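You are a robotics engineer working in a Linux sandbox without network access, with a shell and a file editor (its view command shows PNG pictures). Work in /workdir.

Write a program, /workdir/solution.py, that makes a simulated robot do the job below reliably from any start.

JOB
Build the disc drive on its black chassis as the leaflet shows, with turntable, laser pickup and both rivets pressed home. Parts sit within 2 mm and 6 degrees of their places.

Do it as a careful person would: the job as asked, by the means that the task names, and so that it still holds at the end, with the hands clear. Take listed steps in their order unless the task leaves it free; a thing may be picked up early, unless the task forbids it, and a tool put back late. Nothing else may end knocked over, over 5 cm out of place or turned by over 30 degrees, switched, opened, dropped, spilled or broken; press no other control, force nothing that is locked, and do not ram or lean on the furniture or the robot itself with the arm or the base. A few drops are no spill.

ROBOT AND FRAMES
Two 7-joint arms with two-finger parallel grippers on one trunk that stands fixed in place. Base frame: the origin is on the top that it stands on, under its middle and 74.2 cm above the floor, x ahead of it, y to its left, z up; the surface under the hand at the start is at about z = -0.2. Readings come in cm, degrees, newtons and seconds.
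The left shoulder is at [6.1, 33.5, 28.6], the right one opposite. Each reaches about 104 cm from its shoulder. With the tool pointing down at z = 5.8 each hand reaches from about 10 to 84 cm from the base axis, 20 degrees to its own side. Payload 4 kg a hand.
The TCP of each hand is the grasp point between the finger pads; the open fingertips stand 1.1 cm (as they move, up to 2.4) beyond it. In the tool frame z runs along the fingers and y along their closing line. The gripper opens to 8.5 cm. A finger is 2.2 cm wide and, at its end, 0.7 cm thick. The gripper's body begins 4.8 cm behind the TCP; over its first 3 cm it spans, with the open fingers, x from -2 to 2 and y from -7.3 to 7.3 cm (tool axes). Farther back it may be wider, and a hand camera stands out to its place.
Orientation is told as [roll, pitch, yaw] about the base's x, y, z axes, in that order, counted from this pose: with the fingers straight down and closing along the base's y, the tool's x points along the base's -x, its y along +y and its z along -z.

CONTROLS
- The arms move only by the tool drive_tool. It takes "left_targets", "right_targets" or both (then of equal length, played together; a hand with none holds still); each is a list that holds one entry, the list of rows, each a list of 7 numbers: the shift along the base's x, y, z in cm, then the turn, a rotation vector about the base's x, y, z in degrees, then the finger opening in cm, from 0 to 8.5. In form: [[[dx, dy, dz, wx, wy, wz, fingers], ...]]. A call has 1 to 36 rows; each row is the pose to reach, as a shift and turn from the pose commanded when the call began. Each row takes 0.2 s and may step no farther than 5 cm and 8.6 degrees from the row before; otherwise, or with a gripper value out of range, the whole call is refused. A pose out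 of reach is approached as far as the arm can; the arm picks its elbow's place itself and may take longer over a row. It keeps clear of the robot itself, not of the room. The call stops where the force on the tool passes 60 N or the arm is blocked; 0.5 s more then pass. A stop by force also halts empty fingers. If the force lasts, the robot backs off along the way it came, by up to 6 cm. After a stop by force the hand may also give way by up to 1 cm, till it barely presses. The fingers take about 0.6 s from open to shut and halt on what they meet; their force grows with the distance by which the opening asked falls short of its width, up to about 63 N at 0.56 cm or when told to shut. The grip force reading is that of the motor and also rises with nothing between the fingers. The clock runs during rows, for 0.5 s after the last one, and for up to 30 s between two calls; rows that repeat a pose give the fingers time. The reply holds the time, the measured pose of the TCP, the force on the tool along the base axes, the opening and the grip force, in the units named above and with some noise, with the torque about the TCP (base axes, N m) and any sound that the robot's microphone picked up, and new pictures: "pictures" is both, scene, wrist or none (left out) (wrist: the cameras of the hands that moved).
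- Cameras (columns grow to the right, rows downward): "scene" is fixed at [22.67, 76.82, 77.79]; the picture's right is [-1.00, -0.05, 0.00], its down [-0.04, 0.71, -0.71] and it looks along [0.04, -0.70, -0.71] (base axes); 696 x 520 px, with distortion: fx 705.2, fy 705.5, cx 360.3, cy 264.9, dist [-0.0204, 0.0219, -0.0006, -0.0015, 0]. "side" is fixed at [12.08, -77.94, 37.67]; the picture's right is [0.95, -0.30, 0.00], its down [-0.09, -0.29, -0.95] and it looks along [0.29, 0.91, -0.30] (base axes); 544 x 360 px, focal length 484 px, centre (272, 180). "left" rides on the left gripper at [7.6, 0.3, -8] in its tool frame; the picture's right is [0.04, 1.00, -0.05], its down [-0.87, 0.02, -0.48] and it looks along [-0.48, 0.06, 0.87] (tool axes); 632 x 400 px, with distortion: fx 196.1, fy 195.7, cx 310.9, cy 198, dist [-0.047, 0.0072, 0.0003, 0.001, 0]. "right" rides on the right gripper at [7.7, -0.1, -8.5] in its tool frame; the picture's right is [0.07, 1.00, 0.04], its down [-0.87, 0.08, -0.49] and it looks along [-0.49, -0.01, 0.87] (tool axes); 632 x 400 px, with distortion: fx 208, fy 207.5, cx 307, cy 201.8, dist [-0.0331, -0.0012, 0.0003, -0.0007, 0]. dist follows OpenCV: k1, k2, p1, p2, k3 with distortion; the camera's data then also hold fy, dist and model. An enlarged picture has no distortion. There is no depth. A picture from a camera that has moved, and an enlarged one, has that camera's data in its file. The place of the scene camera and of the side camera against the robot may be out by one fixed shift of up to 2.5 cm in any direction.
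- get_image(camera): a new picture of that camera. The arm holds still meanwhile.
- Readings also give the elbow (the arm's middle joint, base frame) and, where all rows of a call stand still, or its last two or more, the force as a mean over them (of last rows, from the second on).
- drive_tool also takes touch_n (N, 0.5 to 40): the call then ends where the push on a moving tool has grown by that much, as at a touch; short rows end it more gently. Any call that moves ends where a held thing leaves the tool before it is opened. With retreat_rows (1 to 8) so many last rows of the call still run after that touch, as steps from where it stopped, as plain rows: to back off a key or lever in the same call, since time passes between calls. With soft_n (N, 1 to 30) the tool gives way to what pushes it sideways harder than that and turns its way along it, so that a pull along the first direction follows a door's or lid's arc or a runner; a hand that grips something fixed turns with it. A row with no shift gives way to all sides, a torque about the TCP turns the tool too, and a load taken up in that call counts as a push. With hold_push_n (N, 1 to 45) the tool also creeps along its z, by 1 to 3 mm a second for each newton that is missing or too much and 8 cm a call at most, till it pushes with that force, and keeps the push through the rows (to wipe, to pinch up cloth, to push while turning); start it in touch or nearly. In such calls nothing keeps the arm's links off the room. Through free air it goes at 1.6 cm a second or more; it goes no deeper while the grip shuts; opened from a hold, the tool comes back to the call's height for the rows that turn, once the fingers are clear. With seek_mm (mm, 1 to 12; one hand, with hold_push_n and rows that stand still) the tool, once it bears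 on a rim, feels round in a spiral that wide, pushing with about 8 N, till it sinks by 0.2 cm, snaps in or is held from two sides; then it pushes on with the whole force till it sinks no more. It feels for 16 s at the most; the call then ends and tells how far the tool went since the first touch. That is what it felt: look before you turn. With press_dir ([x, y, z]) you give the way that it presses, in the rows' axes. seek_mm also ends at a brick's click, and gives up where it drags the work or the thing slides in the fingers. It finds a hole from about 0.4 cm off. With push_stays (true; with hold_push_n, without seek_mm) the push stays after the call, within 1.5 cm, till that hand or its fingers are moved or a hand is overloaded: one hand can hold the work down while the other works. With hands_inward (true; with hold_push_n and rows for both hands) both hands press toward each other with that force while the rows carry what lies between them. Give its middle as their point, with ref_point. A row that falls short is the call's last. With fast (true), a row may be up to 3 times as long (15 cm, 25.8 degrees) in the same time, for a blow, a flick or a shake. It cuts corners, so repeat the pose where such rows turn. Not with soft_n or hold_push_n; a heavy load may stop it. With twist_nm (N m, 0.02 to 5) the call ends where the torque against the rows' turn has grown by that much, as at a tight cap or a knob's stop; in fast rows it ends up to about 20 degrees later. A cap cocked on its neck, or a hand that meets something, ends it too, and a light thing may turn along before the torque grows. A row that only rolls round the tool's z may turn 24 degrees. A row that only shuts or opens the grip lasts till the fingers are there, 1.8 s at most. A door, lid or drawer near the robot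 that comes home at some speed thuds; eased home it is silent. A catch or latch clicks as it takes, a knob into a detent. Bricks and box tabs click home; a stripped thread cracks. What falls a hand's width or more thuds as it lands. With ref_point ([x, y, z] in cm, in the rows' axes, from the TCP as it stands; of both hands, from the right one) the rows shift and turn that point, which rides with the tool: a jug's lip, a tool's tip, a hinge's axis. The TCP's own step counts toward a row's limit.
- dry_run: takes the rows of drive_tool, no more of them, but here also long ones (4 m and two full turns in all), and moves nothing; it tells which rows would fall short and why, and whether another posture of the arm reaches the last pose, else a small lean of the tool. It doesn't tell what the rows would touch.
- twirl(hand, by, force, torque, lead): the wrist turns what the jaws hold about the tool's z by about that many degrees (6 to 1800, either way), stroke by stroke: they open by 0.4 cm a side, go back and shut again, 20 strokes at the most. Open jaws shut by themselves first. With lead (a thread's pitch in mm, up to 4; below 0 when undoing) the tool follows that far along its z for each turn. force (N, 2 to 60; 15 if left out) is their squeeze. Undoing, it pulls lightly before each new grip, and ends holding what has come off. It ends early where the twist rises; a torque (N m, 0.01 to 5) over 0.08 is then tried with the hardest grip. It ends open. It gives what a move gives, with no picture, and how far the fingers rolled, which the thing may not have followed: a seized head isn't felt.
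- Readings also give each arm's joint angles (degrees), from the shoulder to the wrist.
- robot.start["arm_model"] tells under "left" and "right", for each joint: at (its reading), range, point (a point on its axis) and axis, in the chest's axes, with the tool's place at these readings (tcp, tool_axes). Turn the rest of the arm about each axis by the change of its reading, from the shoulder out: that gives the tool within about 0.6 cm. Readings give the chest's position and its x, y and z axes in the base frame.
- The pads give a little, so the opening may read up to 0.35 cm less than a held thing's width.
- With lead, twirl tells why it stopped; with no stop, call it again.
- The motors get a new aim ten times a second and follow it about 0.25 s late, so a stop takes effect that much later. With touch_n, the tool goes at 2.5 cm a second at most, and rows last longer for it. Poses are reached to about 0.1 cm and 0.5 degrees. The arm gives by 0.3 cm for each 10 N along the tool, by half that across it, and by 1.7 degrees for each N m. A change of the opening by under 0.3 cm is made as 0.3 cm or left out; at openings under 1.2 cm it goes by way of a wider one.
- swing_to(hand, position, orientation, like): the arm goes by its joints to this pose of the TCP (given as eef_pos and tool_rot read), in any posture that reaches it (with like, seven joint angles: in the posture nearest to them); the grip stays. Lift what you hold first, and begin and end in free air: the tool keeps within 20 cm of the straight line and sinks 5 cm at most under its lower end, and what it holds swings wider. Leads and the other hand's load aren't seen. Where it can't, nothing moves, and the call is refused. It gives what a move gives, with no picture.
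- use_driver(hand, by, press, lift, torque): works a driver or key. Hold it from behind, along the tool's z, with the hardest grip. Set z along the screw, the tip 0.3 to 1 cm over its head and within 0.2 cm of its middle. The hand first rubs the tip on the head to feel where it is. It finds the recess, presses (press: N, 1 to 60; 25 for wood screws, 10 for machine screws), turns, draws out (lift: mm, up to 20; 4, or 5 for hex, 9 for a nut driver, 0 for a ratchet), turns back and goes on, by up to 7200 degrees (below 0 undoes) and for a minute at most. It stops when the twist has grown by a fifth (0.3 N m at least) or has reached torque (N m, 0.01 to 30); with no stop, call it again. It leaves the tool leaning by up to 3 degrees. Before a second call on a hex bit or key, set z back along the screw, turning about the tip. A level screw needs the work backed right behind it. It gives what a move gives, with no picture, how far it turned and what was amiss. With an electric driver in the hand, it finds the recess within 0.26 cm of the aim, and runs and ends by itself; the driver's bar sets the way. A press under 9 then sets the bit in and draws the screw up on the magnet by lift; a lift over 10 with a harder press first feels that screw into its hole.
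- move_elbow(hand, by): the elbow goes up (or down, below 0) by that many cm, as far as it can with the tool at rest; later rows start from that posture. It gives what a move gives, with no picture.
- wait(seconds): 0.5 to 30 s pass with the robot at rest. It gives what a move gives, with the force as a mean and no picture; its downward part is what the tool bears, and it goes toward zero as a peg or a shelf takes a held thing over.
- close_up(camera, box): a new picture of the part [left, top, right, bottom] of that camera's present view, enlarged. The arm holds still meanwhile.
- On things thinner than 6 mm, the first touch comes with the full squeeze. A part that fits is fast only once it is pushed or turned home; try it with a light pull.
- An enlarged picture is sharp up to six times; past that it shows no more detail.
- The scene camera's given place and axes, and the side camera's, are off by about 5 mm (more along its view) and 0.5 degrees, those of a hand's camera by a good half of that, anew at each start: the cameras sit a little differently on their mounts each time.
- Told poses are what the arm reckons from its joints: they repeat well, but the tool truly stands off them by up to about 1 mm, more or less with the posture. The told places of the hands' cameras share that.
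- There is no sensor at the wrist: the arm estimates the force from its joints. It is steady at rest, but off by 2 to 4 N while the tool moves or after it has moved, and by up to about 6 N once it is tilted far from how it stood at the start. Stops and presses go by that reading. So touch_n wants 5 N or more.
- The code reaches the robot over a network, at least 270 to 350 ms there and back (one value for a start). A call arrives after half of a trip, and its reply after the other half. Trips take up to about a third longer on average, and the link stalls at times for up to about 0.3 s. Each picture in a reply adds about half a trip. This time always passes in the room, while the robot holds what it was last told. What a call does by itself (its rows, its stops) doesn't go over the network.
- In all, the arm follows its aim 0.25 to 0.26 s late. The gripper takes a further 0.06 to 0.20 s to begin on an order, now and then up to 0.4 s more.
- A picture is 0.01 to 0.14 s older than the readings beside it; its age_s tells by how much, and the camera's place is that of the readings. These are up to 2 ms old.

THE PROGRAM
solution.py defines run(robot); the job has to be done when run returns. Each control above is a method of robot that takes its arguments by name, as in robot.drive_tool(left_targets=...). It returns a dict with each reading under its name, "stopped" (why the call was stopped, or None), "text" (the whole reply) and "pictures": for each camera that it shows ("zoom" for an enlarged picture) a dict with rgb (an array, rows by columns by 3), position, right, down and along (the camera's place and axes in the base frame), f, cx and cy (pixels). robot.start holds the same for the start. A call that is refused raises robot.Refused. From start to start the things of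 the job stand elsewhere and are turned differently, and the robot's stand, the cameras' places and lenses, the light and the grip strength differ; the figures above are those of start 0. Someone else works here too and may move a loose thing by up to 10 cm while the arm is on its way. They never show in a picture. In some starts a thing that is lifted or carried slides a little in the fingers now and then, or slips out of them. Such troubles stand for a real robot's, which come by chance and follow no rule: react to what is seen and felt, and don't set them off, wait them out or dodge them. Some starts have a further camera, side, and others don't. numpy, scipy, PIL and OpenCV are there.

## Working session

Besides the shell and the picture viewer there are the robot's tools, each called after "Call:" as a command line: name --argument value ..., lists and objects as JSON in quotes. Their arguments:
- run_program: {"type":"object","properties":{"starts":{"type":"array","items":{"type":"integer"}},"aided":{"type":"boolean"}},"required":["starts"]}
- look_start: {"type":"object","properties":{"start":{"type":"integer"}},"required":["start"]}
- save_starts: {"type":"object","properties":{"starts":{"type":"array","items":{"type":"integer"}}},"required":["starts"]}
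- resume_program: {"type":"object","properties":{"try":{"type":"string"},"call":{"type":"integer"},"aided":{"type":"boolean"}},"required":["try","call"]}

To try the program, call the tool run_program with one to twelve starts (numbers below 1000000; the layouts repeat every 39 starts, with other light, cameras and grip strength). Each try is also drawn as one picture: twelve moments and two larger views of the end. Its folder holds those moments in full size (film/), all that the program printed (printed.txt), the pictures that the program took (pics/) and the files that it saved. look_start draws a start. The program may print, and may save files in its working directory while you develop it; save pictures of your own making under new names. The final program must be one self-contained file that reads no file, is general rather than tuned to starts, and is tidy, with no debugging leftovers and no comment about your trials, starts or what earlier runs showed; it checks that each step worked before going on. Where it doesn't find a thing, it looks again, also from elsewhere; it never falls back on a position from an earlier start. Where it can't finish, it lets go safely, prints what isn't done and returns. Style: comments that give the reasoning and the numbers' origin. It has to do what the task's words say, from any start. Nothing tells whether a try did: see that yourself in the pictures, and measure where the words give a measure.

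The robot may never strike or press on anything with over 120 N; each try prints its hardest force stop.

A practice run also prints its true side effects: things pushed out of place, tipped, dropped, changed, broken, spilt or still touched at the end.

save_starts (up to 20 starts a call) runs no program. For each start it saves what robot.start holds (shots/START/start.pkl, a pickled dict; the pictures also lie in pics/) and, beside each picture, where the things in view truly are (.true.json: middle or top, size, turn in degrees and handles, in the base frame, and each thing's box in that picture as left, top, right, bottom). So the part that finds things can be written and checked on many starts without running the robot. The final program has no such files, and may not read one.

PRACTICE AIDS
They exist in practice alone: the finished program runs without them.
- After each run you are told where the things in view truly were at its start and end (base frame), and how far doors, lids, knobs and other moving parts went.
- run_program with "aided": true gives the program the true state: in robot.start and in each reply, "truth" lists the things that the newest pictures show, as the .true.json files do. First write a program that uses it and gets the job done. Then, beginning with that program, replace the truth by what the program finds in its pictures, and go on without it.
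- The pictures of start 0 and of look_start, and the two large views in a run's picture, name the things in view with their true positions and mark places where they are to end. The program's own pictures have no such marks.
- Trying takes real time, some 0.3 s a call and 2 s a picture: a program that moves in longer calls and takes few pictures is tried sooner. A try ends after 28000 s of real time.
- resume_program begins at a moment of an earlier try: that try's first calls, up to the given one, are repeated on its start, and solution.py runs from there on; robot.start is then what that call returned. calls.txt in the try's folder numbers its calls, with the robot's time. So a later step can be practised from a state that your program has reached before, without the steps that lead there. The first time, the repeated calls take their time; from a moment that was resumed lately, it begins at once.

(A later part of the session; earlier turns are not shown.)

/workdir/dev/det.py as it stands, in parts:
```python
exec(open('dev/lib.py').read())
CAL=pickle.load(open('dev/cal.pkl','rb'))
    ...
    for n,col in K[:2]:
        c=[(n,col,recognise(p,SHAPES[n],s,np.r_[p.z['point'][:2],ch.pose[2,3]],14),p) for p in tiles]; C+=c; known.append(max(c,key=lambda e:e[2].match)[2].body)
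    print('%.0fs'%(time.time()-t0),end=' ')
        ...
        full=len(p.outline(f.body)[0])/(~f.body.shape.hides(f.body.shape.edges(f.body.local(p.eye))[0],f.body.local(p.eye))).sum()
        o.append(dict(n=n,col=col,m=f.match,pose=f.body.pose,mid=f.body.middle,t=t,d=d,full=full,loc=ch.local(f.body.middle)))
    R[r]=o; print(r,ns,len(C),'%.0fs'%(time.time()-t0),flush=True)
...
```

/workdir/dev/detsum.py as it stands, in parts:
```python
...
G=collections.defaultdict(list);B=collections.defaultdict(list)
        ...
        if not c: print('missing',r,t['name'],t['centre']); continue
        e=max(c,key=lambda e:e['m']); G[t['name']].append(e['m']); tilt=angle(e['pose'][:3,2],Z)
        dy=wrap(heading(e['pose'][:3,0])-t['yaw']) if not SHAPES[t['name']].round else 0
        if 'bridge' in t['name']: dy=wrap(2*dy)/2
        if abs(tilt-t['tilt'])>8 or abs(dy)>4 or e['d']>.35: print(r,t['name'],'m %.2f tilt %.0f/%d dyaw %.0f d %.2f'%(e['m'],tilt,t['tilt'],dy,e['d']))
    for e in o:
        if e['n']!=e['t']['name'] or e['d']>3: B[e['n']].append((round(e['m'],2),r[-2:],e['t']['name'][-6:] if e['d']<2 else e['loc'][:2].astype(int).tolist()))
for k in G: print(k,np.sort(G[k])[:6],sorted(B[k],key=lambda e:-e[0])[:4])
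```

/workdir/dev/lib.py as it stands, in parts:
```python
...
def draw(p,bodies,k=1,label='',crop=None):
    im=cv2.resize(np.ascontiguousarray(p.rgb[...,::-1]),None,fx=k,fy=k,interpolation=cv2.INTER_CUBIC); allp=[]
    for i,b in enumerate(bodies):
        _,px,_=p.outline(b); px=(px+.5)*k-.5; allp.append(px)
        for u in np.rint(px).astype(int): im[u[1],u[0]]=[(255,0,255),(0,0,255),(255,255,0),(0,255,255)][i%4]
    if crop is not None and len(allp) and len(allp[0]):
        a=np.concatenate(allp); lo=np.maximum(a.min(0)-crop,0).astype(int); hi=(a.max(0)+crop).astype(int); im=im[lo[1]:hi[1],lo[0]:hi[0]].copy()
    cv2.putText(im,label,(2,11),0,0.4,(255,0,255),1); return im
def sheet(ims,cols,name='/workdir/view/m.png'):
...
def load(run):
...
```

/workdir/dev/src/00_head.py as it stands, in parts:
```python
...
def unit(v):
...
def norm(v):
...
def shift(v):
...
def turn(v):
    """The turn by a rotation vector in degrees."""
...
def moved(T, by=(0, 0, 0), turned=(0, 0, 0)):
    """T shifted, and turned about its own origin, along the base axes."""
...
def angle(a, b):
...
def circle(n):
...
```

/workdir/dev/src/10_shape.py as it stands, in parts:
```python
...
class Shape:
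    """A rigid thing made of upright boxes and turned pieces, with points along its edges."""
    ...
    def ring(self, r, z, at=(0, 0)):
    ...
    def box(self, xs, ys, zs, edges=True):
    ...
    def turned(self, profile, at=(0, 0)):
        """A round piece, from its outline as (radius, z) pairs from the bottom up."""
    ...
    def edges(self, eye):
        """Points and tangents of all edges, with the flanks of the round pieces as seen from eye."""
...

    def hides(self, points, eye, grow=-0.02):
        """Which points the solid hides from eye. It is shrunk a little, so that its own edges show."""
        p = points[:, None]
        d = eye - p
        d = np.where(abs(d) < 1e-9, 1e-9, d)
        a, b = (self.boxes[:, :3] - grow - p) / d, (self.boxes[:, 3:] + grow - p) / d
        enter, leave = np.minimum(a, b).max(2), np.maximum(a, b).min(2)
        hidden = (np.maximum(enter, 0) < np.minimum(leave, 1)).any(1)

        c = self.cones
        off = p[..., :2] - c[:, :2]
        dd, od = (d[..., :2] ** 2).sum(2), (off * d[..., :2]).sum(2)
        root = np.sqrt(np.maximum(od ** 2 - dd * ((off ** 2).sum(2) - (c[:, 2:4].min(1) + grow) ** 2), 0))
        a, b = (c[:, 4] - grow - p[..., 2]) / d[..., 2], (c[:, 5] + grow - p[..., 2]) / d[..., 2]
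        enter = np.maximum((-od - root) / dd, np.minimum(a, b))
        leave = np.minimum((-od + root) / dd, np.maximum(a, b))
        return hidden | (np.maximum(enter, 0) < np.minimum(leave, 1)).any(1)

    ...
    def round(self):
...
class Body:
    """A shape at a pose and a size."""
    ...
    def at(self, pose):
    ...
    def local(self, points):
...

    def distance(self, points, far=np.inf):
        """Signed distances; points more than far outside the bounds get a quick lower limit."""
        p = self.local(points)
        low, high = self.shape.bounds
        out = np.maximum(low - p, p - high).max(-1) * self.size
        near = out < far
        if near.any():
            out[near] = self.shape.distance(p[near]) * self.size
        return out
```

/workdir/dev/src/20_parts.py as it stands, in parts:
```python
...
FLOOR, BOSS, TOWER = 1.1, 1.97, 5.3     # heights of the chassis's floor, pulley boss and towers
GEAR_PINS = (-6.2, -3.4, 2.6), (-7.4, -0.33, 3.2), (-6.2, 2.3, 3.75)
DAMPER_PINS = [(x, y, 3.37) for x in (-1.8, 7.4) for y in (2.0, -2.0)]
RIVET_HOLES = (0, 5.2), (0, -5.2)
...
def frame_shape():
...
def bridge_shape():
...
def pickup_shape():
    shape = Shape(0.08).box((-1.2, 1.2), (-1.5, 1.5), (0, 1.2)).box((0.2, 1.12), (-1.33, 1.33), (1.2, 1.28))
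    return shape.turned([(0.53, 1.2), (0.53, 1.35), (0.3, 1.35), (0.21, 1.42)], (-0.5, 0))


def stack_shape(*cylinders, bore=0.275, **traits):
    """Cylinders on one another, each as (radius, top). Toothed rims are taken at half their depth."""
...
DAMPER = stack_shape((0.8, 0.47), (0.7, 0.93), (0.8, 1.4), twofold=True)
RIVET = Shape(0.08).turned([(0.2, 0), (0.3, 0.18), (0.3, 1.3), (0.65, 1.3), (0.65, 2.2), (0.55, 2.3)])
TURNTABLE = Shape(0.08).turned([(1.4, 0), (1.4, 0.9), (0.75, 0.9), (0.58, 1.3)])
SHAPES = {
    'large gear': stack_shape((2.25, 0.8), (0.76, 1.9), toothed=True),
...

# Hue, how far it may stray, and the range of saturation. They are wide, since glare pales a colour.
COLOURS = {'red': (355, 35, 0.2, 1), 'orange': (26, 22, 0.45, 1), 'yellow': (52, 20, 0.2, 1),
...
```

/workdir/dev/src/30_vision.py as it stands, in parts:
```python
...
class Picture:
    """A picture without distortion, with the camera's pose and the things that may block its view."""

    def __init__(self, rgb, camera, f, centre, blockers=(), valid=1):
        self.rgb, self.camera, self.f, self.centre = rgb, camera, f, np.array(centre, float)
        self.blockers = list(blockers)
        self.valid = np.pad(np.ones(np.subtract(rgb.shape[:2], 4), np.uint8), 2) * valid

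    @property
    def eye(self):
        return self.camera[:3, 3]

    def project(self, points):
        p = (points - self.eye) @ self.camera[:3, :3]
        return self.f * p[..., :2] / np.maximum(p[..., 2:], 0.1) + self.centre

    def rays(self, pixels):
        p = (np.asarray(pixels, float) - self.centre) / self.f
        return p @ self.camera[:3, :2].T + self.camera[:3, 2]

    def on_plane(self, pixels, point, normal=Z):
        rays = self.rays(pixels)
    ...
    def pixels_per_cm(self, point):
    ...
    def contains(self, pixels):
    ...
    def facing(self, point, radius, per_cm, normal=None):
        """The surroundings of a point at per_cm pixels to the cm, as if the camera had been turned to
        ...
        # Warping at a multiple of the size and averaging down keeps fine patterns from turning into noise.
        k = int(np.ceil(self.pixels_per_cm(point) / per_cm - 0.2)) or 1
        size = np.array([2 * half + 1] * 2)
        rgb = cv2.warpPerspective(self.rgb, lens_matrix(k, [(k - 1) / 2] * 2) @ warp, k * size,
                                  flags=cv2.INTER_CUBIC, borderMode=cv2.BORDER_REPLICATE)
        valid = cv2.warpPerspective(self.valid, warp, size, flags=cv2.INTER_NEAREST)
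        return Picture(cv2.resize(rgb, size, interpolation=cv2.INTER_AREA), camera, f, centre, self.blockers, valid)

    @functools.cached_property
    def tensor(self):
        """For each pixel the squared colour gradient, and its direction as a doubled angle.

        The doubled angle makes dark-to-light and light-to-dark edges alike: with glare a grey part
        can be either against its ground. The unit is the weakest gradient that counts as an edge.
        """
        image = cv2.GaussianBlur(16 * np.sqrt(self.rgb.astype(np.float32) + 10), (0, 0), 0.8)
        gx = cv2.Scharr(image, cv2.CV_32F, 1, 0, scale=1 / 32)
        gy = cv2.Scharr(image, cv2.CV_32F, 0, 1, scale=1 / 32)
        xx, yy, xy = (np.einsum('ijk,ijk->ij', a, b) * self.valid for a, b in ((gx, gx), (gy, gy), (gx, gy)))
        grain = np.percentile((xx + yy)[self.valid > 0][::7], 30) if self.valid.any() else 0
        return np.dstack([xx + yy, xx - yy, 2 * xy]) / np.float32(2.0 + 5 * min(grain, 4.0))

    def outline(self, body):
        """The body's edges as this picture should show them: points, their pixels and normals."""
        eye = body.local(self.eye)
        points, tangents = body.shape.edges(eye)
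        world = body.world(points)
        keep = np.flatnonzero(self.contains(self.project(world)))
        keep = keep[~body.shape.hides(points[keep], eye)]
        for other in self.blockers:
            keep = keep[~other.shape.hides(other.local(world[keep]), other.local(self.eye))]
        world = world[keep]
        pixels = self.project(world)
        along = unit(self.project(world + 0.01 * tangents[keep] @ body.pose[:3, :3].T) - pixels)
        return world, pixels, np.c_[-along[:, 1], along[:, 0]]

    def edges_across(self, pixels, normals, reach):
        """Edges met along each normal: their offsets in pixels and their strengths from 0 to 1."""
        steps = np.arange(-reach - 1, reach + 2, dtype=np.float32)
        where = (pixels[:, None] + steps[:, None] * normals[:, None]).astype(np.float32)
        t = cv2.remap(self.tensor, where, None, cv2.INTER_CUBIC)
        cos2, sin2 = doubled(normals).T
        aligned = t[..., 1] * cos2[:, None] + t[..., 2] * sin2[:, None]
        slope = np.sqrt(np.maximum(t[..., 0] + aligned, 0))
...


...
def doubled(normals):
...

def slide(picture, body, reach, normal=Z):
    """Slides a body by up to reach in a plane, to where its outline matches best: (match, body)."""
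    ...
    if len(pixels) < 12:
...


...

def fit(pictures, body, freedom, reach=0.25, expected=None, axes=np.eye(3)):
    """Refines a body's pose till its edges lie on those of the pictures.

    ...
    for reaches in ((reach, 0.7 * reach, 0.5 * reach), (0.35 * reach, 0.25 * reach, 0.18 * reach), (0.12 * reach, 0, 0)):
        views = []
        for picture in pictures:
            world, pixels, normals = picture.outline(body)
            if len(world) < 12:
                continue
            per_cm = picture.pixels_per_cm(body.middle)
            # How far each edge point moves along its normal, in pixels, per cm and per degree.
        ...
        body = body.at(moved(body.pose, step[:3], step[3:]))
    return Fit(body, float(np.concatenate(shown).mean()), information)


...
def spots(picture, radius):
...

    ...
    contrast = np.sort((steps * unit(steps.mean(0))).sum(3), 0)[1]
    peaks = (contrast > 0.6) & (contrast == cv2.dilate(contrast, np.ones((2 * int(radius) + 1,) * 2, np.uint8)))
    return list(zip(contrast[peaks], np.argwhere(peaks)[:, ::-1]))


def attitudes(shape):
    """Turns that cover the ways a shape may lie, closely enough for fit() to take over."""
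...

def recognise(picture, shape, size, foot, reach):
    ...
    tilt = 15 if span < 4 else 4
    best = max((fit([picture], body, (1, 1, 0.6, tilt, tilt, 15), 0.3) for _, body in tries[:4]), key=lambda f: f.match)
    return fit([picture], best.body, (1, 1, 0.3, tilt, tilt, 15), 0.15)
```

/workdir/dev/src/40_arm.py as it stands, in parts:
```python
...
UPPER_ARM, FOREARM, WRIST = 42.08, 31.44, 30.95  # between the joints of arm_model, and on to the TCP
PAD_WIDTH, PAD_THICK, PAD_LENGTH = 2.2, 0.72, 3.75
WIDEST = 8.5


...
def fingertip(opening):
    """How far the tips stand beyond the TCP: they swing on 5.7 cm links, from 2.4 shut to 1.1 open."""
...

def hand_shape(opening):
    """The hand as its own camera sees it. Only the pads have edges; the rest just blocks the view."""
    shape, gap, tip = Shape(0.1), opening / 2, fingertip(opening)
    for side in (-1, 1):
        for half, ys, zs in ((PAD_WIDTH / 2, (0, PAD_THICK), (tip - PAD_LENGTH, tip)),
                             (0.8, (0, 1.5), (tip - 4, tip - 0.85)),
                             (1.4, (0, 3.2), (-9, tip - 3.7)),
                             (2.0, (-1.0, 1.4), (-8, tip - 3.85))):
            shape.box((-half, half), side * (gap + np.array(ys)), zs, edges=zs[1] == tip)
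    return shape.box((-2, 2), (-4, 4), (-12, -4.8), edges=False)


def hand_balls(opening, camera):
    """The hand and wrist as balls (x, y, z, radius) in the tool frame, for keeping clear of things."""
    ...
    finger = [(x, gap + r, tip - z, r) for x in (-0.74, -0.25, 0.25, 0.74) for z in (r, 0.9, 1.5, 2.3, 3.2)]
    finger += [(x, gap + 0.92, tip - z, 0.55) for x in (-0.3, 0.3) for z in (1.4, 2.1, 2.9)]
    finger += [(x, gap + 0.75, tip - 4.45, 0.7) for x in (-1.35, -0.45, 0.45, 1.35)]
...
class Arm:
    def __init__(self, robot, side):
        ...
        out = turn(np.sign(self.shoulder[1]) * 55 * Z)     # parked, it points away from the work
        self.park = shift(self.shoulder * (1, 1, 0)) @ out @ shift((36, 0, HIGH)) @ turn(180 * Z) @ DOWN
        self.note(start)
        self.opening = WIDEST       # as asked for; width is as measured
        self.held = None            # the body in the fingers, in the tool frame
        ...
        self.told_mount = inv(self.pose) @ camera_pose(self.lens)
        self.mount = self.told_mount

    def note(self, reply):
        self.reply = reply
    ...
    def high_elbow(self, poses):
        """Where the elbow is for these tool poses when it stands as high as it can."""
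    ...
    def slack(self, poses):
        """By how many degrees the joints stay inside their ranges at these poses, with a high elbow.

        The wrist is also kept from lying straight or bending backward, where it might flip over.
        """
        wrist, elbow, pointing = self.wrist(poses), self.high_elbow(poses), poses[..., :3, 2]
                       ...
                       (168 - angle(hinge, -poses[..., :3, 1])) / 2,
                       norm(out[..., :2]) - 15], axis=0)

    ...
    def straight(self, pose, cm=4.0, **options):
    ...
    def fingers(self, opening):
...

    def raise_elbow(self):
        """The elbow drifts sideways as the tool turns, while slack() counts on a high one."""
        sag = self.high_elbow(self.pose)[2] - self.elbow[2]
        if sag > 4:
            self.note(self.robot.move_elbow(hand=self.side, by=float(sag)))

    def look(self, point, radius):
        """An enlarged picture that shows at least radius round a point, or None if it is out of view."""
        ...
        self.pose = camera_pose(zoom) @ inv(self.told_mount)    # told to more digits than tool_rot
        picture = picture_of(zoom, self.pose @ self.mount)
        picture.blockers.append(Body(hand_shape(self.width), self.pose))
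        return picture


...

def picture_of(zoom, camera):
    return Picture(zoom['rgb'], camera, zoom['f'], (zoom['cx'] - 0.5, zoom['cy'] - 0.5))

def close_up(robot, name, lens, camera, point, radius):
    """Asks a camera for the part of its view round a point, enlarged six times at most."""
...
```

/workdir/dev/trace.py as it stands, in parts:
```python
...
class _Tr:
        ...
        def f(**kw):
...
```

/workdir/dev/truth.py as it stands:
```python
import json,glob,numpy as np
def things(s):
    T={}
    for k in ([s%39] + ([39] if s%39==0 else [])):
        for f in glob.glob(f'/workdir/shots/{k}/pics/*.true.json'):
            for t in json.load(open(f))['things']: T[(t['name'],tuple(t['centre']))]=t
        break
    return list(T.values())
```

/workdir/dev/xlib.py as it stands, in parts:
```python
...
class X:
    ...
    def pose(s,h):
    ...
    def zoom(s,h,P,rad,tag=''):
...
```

```bash
cd /workdir && python - <<'E'
s=open('dev/src/10_shape.py').read()
a=s.index("    @functools.cached_property\n    def bounds"); b=s.index("    @functools.cached_property\n    def radius")
s=s[:a]+'''    @functools.cached_property
    def pieces(self):
        """The corners of each convex piece."""
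        return ([np.array(list(itertools.product(*zip(box[:3], box[3:])))) for box in self.boxes]
                + [np.c_[(x, y) + np.r_[r0 * circle(32), r1 * circle(32)], np.repeat((z0, z1), 32)]
                   for x, y, r0, r1, z0, z1 in self.cones])

    @functools.cached_property
    def bounds(self):
        corners = np.concatenate(self.pieces)
        return corners.min(0), corners.max(0)

'''+s[b:]
open('dev/src/10_shape.py','w').write(s)

s=open('dev/src/30_vision.py').read()
a=s.index("    def outline("); b=s.index("    def edges_across")
s=s[:a]+'''    def inset(self, body, pixels):
        """How many pixels deep these pixels lie inside the body's silhouette, drawn 160 steps wide."""
        pieces = [self.project(body.world(corners)) for corners in body.shape.pieces]
        low = np.concatenate(pieces).min(0)
        k = 160 / (np.concatenate(pieces) - low).max()
        mask = np.zeros((166, 166), np.uint8)
        for corners in pieces:
            cv2.fillConvexPoly(mask, cv2.convexHull(np.rint((corners - low) * k + 3).astype(np.int32)), 1)
        column, row = np.clip(np.rint((pixels - low) * k + 3), 0, 165).astype(int).T
        return (cv2.distanceTransform(mask, cv2.DIST_L2, 3)[row, column] - 2.5) / k

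    def outline(self, body):
        """The body's edges as this picture should show them: points, their pixels and normals, and
        which of them lie on the silhouette. Edges too close together to be told apart count once."""
        eye = body.local(self.eye)
        points, tangents = body.shape.edges(eye)
        world = body.world(points)
        pixels = self.project(world)
        inset = self.inset(body, pixels)
        keep = np.flatnonzero(self.contains(pixels) & ((inset <= 0) | (inset > 2)))
        keep = keep[~body.shape.hides(points[keep], eye)]
        for other in self.blockers:
            keep = keep[~other.hides(world[keep], self.eye)]
        keep = keep[np.argsort(inset[keep])]
        cells = pixels[keep] // max(body.shape.spacing * self.pixels_per_cm(body.middle), 1.5)
        keep = keep[np.unique(cells @ (1, 9999), return_index=True)[1]]
        along = unit(self.project(world[keep] + 0.01 * tangents[keep] @ body.pose[:3, :3].T) - pixels[keep])
        return world[keep], pixels[keep], np.c_[-along[:, 1], along[:, 0]], inset[keep] <= 0

'''+s[b:]
a=s.index("def slide("); b=s.index("def fit(")
s=s[:a]+'''def stakes(outer):
    """What an edge point loses if it isn't seen; it wins 1 if it is. Inner edges often don't show."""
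    return np.where(outer, 1.2, 0.3)


def slide(picture, body, reach, normal=Z):
    """Slides a body by up to reach in a plane, to where its edges score best: (score, body)."""
    _, pixels, normals, outer = picture.outline(body)
    if len(pixels) < 12:
        return -np.inf, body
    r = int(reach * picture.pixels_per_cm(body.middle)) + 1
    pixels = np.rint(pixels).astype(int)
    low, high = pixels.min(0), pixels.max(0) + 1
    template = np.zeros((*(high - low)[::-1], 2), np.float32)
    template[pixels[:, 1] - low[1], pixels[:, 0] - low[0]] = doubled(normals) * (1 + stakes(outer))[:, None]
    t = cv2.copyMakeBorder(picture.tensor, r, r, r, r, cv2.BORDER_CONSTANT)[low[1]:high[1] + 2 * r, low[0]:high[0] + 2 * r]
    _, best, _, where = cv2.minMaxLoc(cv2.matchTemplate(t[..., 1:] / (t[..., :1] + 4), template, cv2.TM_CCORR))
    middle = body.middle
    to = picture.on_plane(picture.project(middle) + where - r, middle, normal)
    # A rough pose misses many edges by a pixel or two, so it stakes only half.
    return best - stakes(outer).sum() / 2, body.at(moved(body.pose, to - middle))


class Fit:
    """A body laid over pictures. match is the share of its edges that they show, rim the share of its
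    silhouette; score also grows with how much of the pictures it explains."""

    def __init__(self, body, shown=np.zeros(0), outer=np.zeros(0, bool)):
        self.body = body
        self.match = shown.sum() / max(len(shown), 1)
        self.rim = shown[outer].sum() / max(outer.sum(), 1)
        self.score = (shown - (1 - shown) * stakes(outer)).sum()


'''+s[b:]
s=s.replace('''        views = []
        for picture in pictures:
            world, pixels, normals = picture.outline(body)
            if len(world) < 12:
                continue
''','''        views, outers = [], []
        for picture in pictures:
            world, pixels, normals, outer = picture.outline(body)
            if len(world) < 12:
                continue
            outers.append(outer)
''').replace("return Fit(body, float(np.concatenate(shown).mean()), information)","return Fit(body, np.concatenate(shown), np.concatenate(outers))")
s=s.replace("for _, body in tries[:4]), key=lambda f: f.match)","for _, body in tries[:4]), key=lambda f: f.score)").replace("(contrast > 0.6)","(contrast > 1.0)")
open('dev/src/30_vision.py','w').write(s)
s=open('dev/src/10_shape.py').read()
s=s.replace('''    def distance(self, points, far=np.inf):''','''    def hides(self, points, eye, grow=-0.02):
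        return self.shape.hides(self.local(points), self.local(eye), grow)

    def distance(self, points, far=np.inf):''')
open('dev/src/10_shape.py','w').write(s)
s=open('dev/lib.py').read().replace("_,px,_=p.outline(b)","px=p.outline(b)[1]"); open('dev/lib.py','w').write(s)
s=open('dev/det.py').read().replace("e[2].match","e[2].score").replace("m=f.match,","m=f.score,rim=f.rim,match=f.match,"); open('dev/det.py','w').write(s)
s=open('dev/detsum.py').read().replace("G[t['name']].append(e['m'])","G[t['name']].append((e['m'],e['rim']))").replace("abs(tilt-t['tilt'])>8 or abs(dy)>4 or e['d']>.35","abs(tilt-t['tilt'])>20 or abs(dy)>4 or e['d']>.6").replace("(round(e['m'],2),r[-2:]","(round(e['m']),round(e['rim'].item(),2),r[-2:]").replace("np.sort(G[k])[:6],","np.sort(G[k],0)[:4].T.ravel(),").replace("[:4])","[:3])"); open('dev/detsum.py','w').write(s)
E
export OMP_NUM_THREADS=1 OPENBLAS_NUM_THREADS=1; python dev/det.py 0 & python dev/det.py 1 >/dev/null; wait; python dev/detsum.py
```

```text
9s 008_start1 114 422 78s
9s 009_start39 102 339 63s
9s 009_start50 100 346 62s
9s 009_start57 145 481 85s
9s 009_start69 141 424 77s
008_start1 double gear m 120.38 tilt 3/0 dyaw 0 d 0.93
008_start1 belt pulley m 133.26 tilt 173/0 dyaw 0 d 0.08
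009_start39 double gear m 82.01 tilt 2/0 dyaw 0 d 0.73
009_start39 disc clamper m 116.15 tilt 1/0 dyaw 0 d 0.68
009_start50 double gear m 59.15 tilt 167/0 dyaw 0 d 0.43
009_start50 belt pulley m 141.15 tilt 174/0 dyaw 0 d 0.03
009_start57 rubber damper m 41.33 tilt 24/0 dyaw 0 d 0.46
missing 009_start69 rubber damper [32.2, 27.9, 1.4]
009_start48 rubber damper m 57.66 tilt 20/0 dyaw 0 d 0.84
009_start48 large gear m 128.35 tilt 13/14 dyaw 0 d 0.96
missing 009_start48 double gear [31.9, 21.6, 1.8]
missing 009_start51 double gear [36.9, 16.6, 1.2]
009_start51 belt pulley m 154.60 tilt 179/0 dyaw 0 d 0.05
009_start59 double gear m 101.16 tilt 2/0 dyaw 0 d 0.89
009_start59 disc turntable m 122.55 tilt 12/0 dyaw 0 d 0.69
rubber damper [29.56 41.33 42.57 45.92  0.58  0.68  0.69  0.7 ] [(46, 0.62, '57', 'e gear'), (42, 0.61, '51', 'pulley'), (41, 0.6, '51', 'pulley')]
motor frame [322.05 342.63 342.97 343.01   0.68   0.68   0.69   0.7 ] [(52, 0.71, 't8', [-3, -3]), (30, 0.63, '69', [-3, -3]), (14, 0.56, '51', [-4, -3])]
large gear [50.92 76.63 83.23 88.45  0.51  0.55  0.57  0.59] [(64, 0.71, '69', 'pulley'), (62, 0.65, 't8', 'pulley'), (55, 0.63, '51', 'pulley')]
double gear [34.55 38.96 51.01 59.15  0.49  0.52  0.53  0.6 ] [(40, 0.55, '57', [13, 16]), (31, 0.53, '57', [13, 16]), (23, 0.51, '57', [14, 16])]
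belt pulley [133.26 141.15 145.33 145.99   0.87   0.9    0.9    0.93] [(-14, 0.43, '59', [-2, 16]), (-15, 0.16, '57', 'damper'), (-25, 0.41, 't8', [31, 15])]
clamp bridge [216.32 250.56 283.41 297.28   0.65   0.66   0.67   0.73] [(85, 0.73, '69', [14, 16]), (83, 0.72, '51', [-5, -13]), (64, 0.68, 't8', [-6, -13])]
disc clamper [ 57.51 104.35 106.82 107.62   0.66   0.83   0.84   0.85] [(21, 0.37, '69', 'ntable'), (16, 0.43, '39', 'ntable'), (10, 0.43, '50', [36, -23])]
laser pickup [131.85 144.82 156.25 165.1    0.58   0.78   0.8    0.81] [(47, 0.71, '50', [-3, -12]), (47, 0.71, '50', [-3, -12]), (47, 0.71, '51', [-3, -12])]
disc turntable [ 90.    96.56 119.61 122.27   0.65   0.75   0.77   0.81] [(59, 0.77, '39', 'lamper'), (56, 0.74, '39', [9, 7]), (56, 0.79, '51', 'pickup')]
push rivet [20.66 31.25 32.43 35.79  0.62  0.69  0.74  0.76] [(38, 0.78, 't1', 'ntable'), (37, 0.78, 't1', 'ntable'), (36, 0.78, 't1', 'ntable')]
```

```bash
cd /workdir
cat > /tmp/a.py <<'E'
exec(open('dev/lib.py').read())
D=[]
for s in range(39):
    T=things(s); c=[t for t in T if 'chassis' in t['name']]; b=[t for t in T if 'board' in t['name']]
    if c and b: D.append((c[0]['size'][0]/22.4,c[0]['foot_top_z'][0]-b[0]['foot_top_z'][0],b[0]['foot_top_z'][1]-c[0]['foot_top_z'][0],*b[0]['size'][:2]))
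D=np.array(D); print([np.polyfit(D[:,0]-1,D[:,k],1) for k in (1,2,3,4)])
P=load('007'); print([(i,p.tag) for i,p in enumerate(P) if 'pick' in p.tag])
sheet([draw(p,[],.5,p.tag) for p in P if 'pick' in p.tag],4)
E
python /tmp/a.py
```

```text
[array([1.14, 0.9 ]), array([1.54, 1.7 ]), array([56.78, 57.99]), array([28.91, 29.61])]
[(20, 'pickup'), (21, 'pickup held'), (22, 'pickup tilt30'), (23, 'pickup tilt80')]
```

View /workdir/view/m.png

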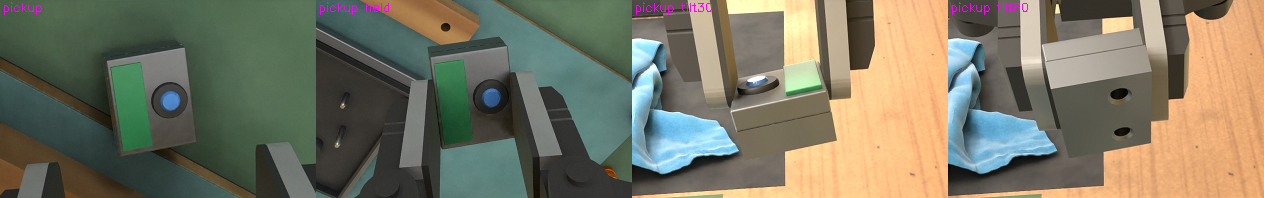

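```bash
cd /workdir && python - <<'E'
s=open('dev/src/20_parts.py').read()
s=s.replace('''    return shape.turned([(0.53, 1.2)''','''    shape.ring(0.3, 0, (0.4, 0.8)).ring(0.3, 0, (0.4, -0.8))
    return shape.turned([(0.53, 1.2)''')
a=s.index("SHAPES = {"); b=s.index("# Hue, how far")
s=s[:a]+"\n"+s[b:]+'''

class Hold:
    """A place for the fingers. Its frame has the closing line as y; the pads touch along its z."""

    def __init__(self, width, low, high, at=(0, 0), turned=(0, 0, 0), cost=0.0):
        self.width, self.length, self.cost = width, high - low, cost
        self.frame = shift((*at, (low + high) / 2)) @ turn(turned)


class Part:
    """seat is where its underside ends up; entry is how far above that it first meets its pin or hole.
    A push fit has press_at, the point on its top to press. squeeze is how much less than its width
    the fingers are asked for: 0.35 gives about 25 N."""

    def __init__(self, name, shape, colour, seat, entry, holds, press_at=None, squeeze=0.35):
        self.name, self.shape, self.colour, self.seat, self.entry = name, shape, colour, seat, entry
        self.holds, self.press_at, self.squeeze = holds, press_at, squeeze

    def like(self, other):
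        return self.shape is other.shape and self.colour == other.colour


def damper(name, colour, pin):
    return Part(name, DAMPER, colour, (*pin[:2], FLOOR), pin[2] - FLOOR,
                [Hold(1.6, 0, 1.4), Hold(1.4, 0.1, 1.3, turned=90 * X, cost=1)], squeeze=0.25)


def rivet(name, hole):
    return Part(name, RIVET, 'white', (*hole, TOWER + 0.3 - 1.3), 1.3,
                [Hold(1.3, 1.3, 2.2), Hold(2.3, 0.9, 1.4, turned=90 * X, cost=1)], press_at=(0, 0, 2.3))


def wheel(name, colour, pin, foot, cylinders, toothed=False):
    (disc, top), (hub, end) = cylinders[-2:]
    return Part(name, stack_shape(*cylinders, toothed=toothed), colour, (*pin[:2], foot), pin[2] - foot,
                [Hold(2 * hub, top, end), Hold(2 * disc + 0.1 * toothed, top - 0.52, top, cost=3)])


# The leaflet's steps 2 to 9. The frame lies on the 1.4 high dampers, and carries the next two parts.
DECK = FLOOR + 1.4
PARTS = [
    wheel('large gear', 'white', GEAR_PINS[0], FLOOR, [(2.25, 0.8), (0.76, 1.9)], toothed=True),
    wheel('double gear', 'yellow', GEAR_PINS[1], FLOOR, [(0.82, 0.85), (1.95, 1.37), (0.66, 2.4)], toothed=True),
    wheel('belt pulley', 'red', GEAR_PINS[2], BOSS, [(0.78, 0.65), (1.9, 1.18), (0.66, 2.2)]),
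    damper('rear blue damper', 'blue', DAMPER_PINS[0]),
    damper('front blue damper', 'blue', DAMPER_PINS[1]),
    damper('rear orange damper', 'orange', DAMPER_PINS[2]),
    damper('front orange damper', 'orange', DAMPER_PINS[3]),
    Part('motor frame', frame_shape(), 'grey', (2.8, 0, DECK), DAMPER_PINS[0][2] - DECK,
         [Hold(5.7, 0, 1.2, (x, 0), cost=abs(x) / 2) for x in (0.7, 2.5, -2.5)]),
    Part('turntable', TURNTABLE, 'grey', (0, 0, DECK + 1.1), 0.7,
         [Hold(2.8, 0, 0.9), Hold(1.3, 0.15, 1.15, turned=90 * X, cost=3)], press_at=(0, 0, 1.3)),
    Part('laser pickup', pickup_shape(), 'grey', (4.4, 0, DECK + 1.0), 0.6,
         [Hold(3.0, 0, 1.2), Hold(2.4, 0, 1.2, turned=90 * Z)], press_at=(0.85, 0, 1.28)),    # beside the lens
    Part('clamp bridge', bridge_shape(), 'grey', (0, 0, TOWER), 0.7,
         [Hold(4.4, 0, 1.1, (0, y), 90 * Z, cost=abs(y) / 2) for y in (0, 2.5, -2.5)]),
    Part('disc clamper', stack_shape((1.32, 0.68), (1.7, 0.95), (0.75, 2.0), bore=0), 'green',
         (0, 0, TOWER + 0.3 - 0.68), 0.68, [Hold(1.5, 0.95, 2.0), Hold(3.4, 0.55, 1.05, cost=3)]),
    rivet('rear rivet', RIVET_HOLES[0]),
    rivet('front rivet', RIVET_HOLES[1])]
'''
open('dev/src/20_parts.py','w').write(s)

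s=open('dev/src/30_vision.py').read()
s=s.replace('''        for other in self.blockers:
            keep = keep[~other.hides(world[keep], self.eye)]
''','''        for other in self.blockers:
            if self.overlap(body, other):
                keep = keep[~other.hides(world[keep], self.eye, grow=-0.08)]
''')
s=s.replace('''    def inset(self''','''    def overlap(self, a, b):
        """Whether the balls round two bodies overlap in the picture."""
        sights = a.middle - self.eye, b.middle - self.eye
        return norm(unit(sights[0]) - unit(sights[1])) < a.radius / norm(sights[0]) + b.radius / norm(sights[1])

    def inset(self''')
a=s.index("def attitudes")
s=s[:a]+'''def attitudes(shape, any_way):
    """Turns that cover the ways a shape may lie, closely enough for fit() to take over.
    Unless any_way is set, a flat part is taken to lie face up, or tilted over an edge at most."""
    if shape.round:
        rings = [(0, 1), (25, 6), (55, 10), (90, 18), (120, 12), (155, 6), (180, 1)]
        rings = rings[:4 if shape.twofold else 7 if any_way or shape is RIVET else 2]
        return [turn(360 * i / n * Z) @ turn(tilt * Y) for tilt, n in rings for i in range(n)]
    small = shape.radius < 3
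    faces = [0 * X, 180 * X] + [90 * X, -90 * X, 90 * Y, -90 * Y] * small
    return [turn(yaw * Z) @ turn(face) for face in faces[:None if any_way else 1]
            for yaw in range(0, 180 if shape.twofold else 360, 15 if small else 5)]


def best_of(fits):
    return max(fits, key=lambda found: found.score)


def recognise(picture, shape, size, foot, reach, any_way=False):
    """The best Fit of a shape that lies within reach of foot, a point on the ground."""
    span = size * shape.radius
    view = picture.facing(foot, reach + span + 1, np.clip(19 / span, 6, 14), Z)
    tries = []
    for attitude in attitudes(shape, any_way):
        body = Body(shape, attitude, size)
        middle = picture.on_plane(picture.project(foot), foot + (body.middle[2] - body.lowest) * Z)
        tries.append(slide(view, body.at(moved(attitude, middle - body.middle)), reach))
    tries.sort(key=lambda entry: -entry[0])
    freedom = (1, 1, 0.1, 15, 15, 15) if span < 4 else (1, 1, 0.1, 3, 3, 5)
    best = best_of(fit([picture], body, freedom, 0.3) for _, body in tries[:6 if any_way else 3])
    return fit([picture], best.body, freedom, 0.15)


def locate(picture, guess, reach, per_cm, normal=Z):
    """Fits a body whose turn is about known, but whose place may be off by reach in any direction."""
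    view = picture.facing(guess.middle, guess.radius + reach, per_cm, normal)
    sight = unit(picture.eye - guess.middle)
    tries = sorted((slide(view, guess.at(moved(guess.pose, nearer * sight)), reach, normal)
                    for nearer in np.linspace(-reach, reach, 9)), key=lambda entry: -entry[0])
    best = best_of(fit([picture], body, (1, 1, 1, 0.3, 0.3, 1), 2.2 / per_cm) for _, body in tries[:2])
    return fit([picture], best.body, (1, 1, 1, 1, 1, 1), 1.1 / per_cm)
'''
open('dev/src/30_vision.py','w').write(s)

s=open('dev/src/10_shape.py').read()
s=s.replace("    @property\n    def middle","    @functools.cached_property\n    def middle")
s=s.replace('''    @property
    def lowest(self):''','''    @property
    def axis(self):
        return self.pose[:3, 2]

    @property
    def lowest(self):''')
open('dev/src/10_shape.py','w').write(s)

s=open('dev/src/40_arm.py').read()
a=s.index("def hand_shape"); b=s.index("def hand_balls")
s=s[:a]+'''def hand_shape(opening):
    """The hand as far as it blocks its own camera's view, drawn a little large."""
    shape, gap, tip = Shape(1), opening / 2, fingertip(opening)
    for side in (-1, 1):
        for half, ys, zs in ((1.22, (-0.12, 0.7), (tip - 3.8, tip + 0.05)), (0.9, (0, 1.5), (tip - 4, tip - 0.7)),
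                             (1.5, (0, 3.3), (-9, tip - 3.6)), (2.1, (-1.0, 1.5), (-8, tip - 3.75))):
            shape.box((-half, half), side * (gap + np.array(ys)), zs)
    return shape.box((-2, 2), (-4, 4), (-12, -4.8))


'''+s[b:]
s=s.replace("PAD_WIDTH, PAD_THICK, PAD_LENGTH = 2.2, 0.72, 3.75\nWIDEST = 8.5\n",'''PAD_WIDTH, PAD_THICK, WIDEST = 2.2, 0.72, 8.5
HIGH = 36.0     # a TCP height at which the fingers pass over the leaflet, the tallest thing about
# The pale sides of the shut pads, in the tool frame. They show how the camera really sits on the hand.
PLATES = Shape(0.06).box((1.09, 1.1), (0.09, 0.565), (-1.21, 2.22)).box((1.09, 1.1), (-0.565, -0.09), (-1.21, 2.22))
''')
s=s.replace("    finger += [(x, gap + 0.92,","    finger += [(x, gap + y, tip, 0) for x in (-1.1, 1.1) for y in (0, PAD_THICK)]\n    finger += [(x, gap + 0.92,")
s=s.replace("shift((36, 0, HIGH))","shift((42, 0, HIGH))")
s=s.replace('''        self.note(start)
''','''        self.roll_sense = np.sign(model['axis'][6][2])    # how the last joint's reading follows the yaw
        self.note(start)
''')
s=s.replace('''        self.mount = self.told_mount
''','''        self.mount = self.told_mount
        self.gains = np.ones(3)     # the camera's white balance
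''')
s=s.replace('''        The wrist is also kept from lying straight or bending backward, where it might flip over.
''','''        The wrist is also kept from lying straight or bending backward, and the upper arm from standing
        upright: there the joints may flip over into a posture that has its stops in the way.
''')
s=s.replace('''                       norm(out[..., :2]) - 15], axis=0)''','''                       86 - angle(elbow - self.shoulder, out * (1, 1, 0)),
                       norm(out[..., :2]) - 15], axis=0)''')
s=s.replace('''    def look(self, point, radius):''','''    def reach_out(self, radius, spin=0):
        """Takes the hand up high, to this distance from the shoulder's upright axis."""
        out = unit((self.pose[:3, 3] - self.shoulder)[:2])
        goal = np.r_[self.shoulder[:2] + radius * out, HIGH]
        self.straight(moved(self.pose, goal - self.pose[:3, 3], spin * Z))

    def unflip(self):
        """With its second joint below zero the shoulder is flipped, and soon meets a stop. It comes
        right if the elbow goes round by the side to behind the shoulder, and from there over the top."""
        for _ in range(3):
            if self.joints[1] > 0:
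                break
            if self.high_elbow(self.pose)[2] - self.elbow[2] < 3:
                self.note(self.robot.move_elbow(hand=self.side, by=-4.0))
            self.reach_out(22)
            self.raise_elbow(0.2)
            self.reach_out(44)

    def limber_up(self):
        """Gets from the start posture, whose last joint is near a stop, to the kind that slack() counts on."""
        self.straight(moved(self.pose, (HIGH - self.pose[2, 3]) * Z))
        self.reach_out(44, -0.5 * self.joints[6] * self.roll_sense)
        self.unflip()
        self.raise_elbow()

    def look(self, point, radius):''')
s=s.replace("    def raise_elbow(self):","    def raise_elbow(self, allowed=3.0):").replace("if sag > 4:","if sag > allowed:").replace("by=float(sag)))","by=float(sag + 1)))")
s=s.replace('''        picture = picture_of(zoom, self.pose @ self.mount)
        picture.blockers.append(Body(hand_shape(self.width), self.pose))
        return picture
''','''        rgb = np.clip(zoom['rgb'] * self.gains, 0, 255).astype(np.uint8)
        return Picture(rgb, self.pose @ self.mount, zoom['f'], (zoom['cx'] - 0.5, zoom['cy'] - 0.5),
                       [Body(hand_shape(self.width), self.pose)])
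''')
a=s.index("def picture_of"); b=s.index("def close_up"); s=s[:a]+s[b:]
open('dev/src/40_arm.py','w').write(s)
E
python - <<'E'
import pickle,numpy as np
st=pickle.load(open('/workdir/shots/3/start.pkl','rb'))
for s in('left','right'): m=st['arm_model'][s]; print(m['at'],m['axis'][6],m['tool_axes'],st[s+'_joint angles'])
E
```

```text
[19.16, 8.76, 42.19, 92.07, -5.98, 81.22, -156.36] [0.0042, 0.001, -1.0] [[-1.0, 0.0009, -0.0042], [0.0009, 1.0, 0.001], [0.0042, 0.001, -1.0]] [19.2, 8.8, 42.2, 92.1, -6.0, 81.2, -156.4]
[48.24, 22.13, 1.15, 77.27, -0.43, 80.61, 132.86] [0.0, 0.0003, 1.0] [[-1.0, 0.0006, 0.0], [0.0006, 1.0, -0.0003], [0.0, -0.0003, -1.0]] [48.2, 22.1, 1.1, 77.3, -0.4, 80.6, 132.9]
```

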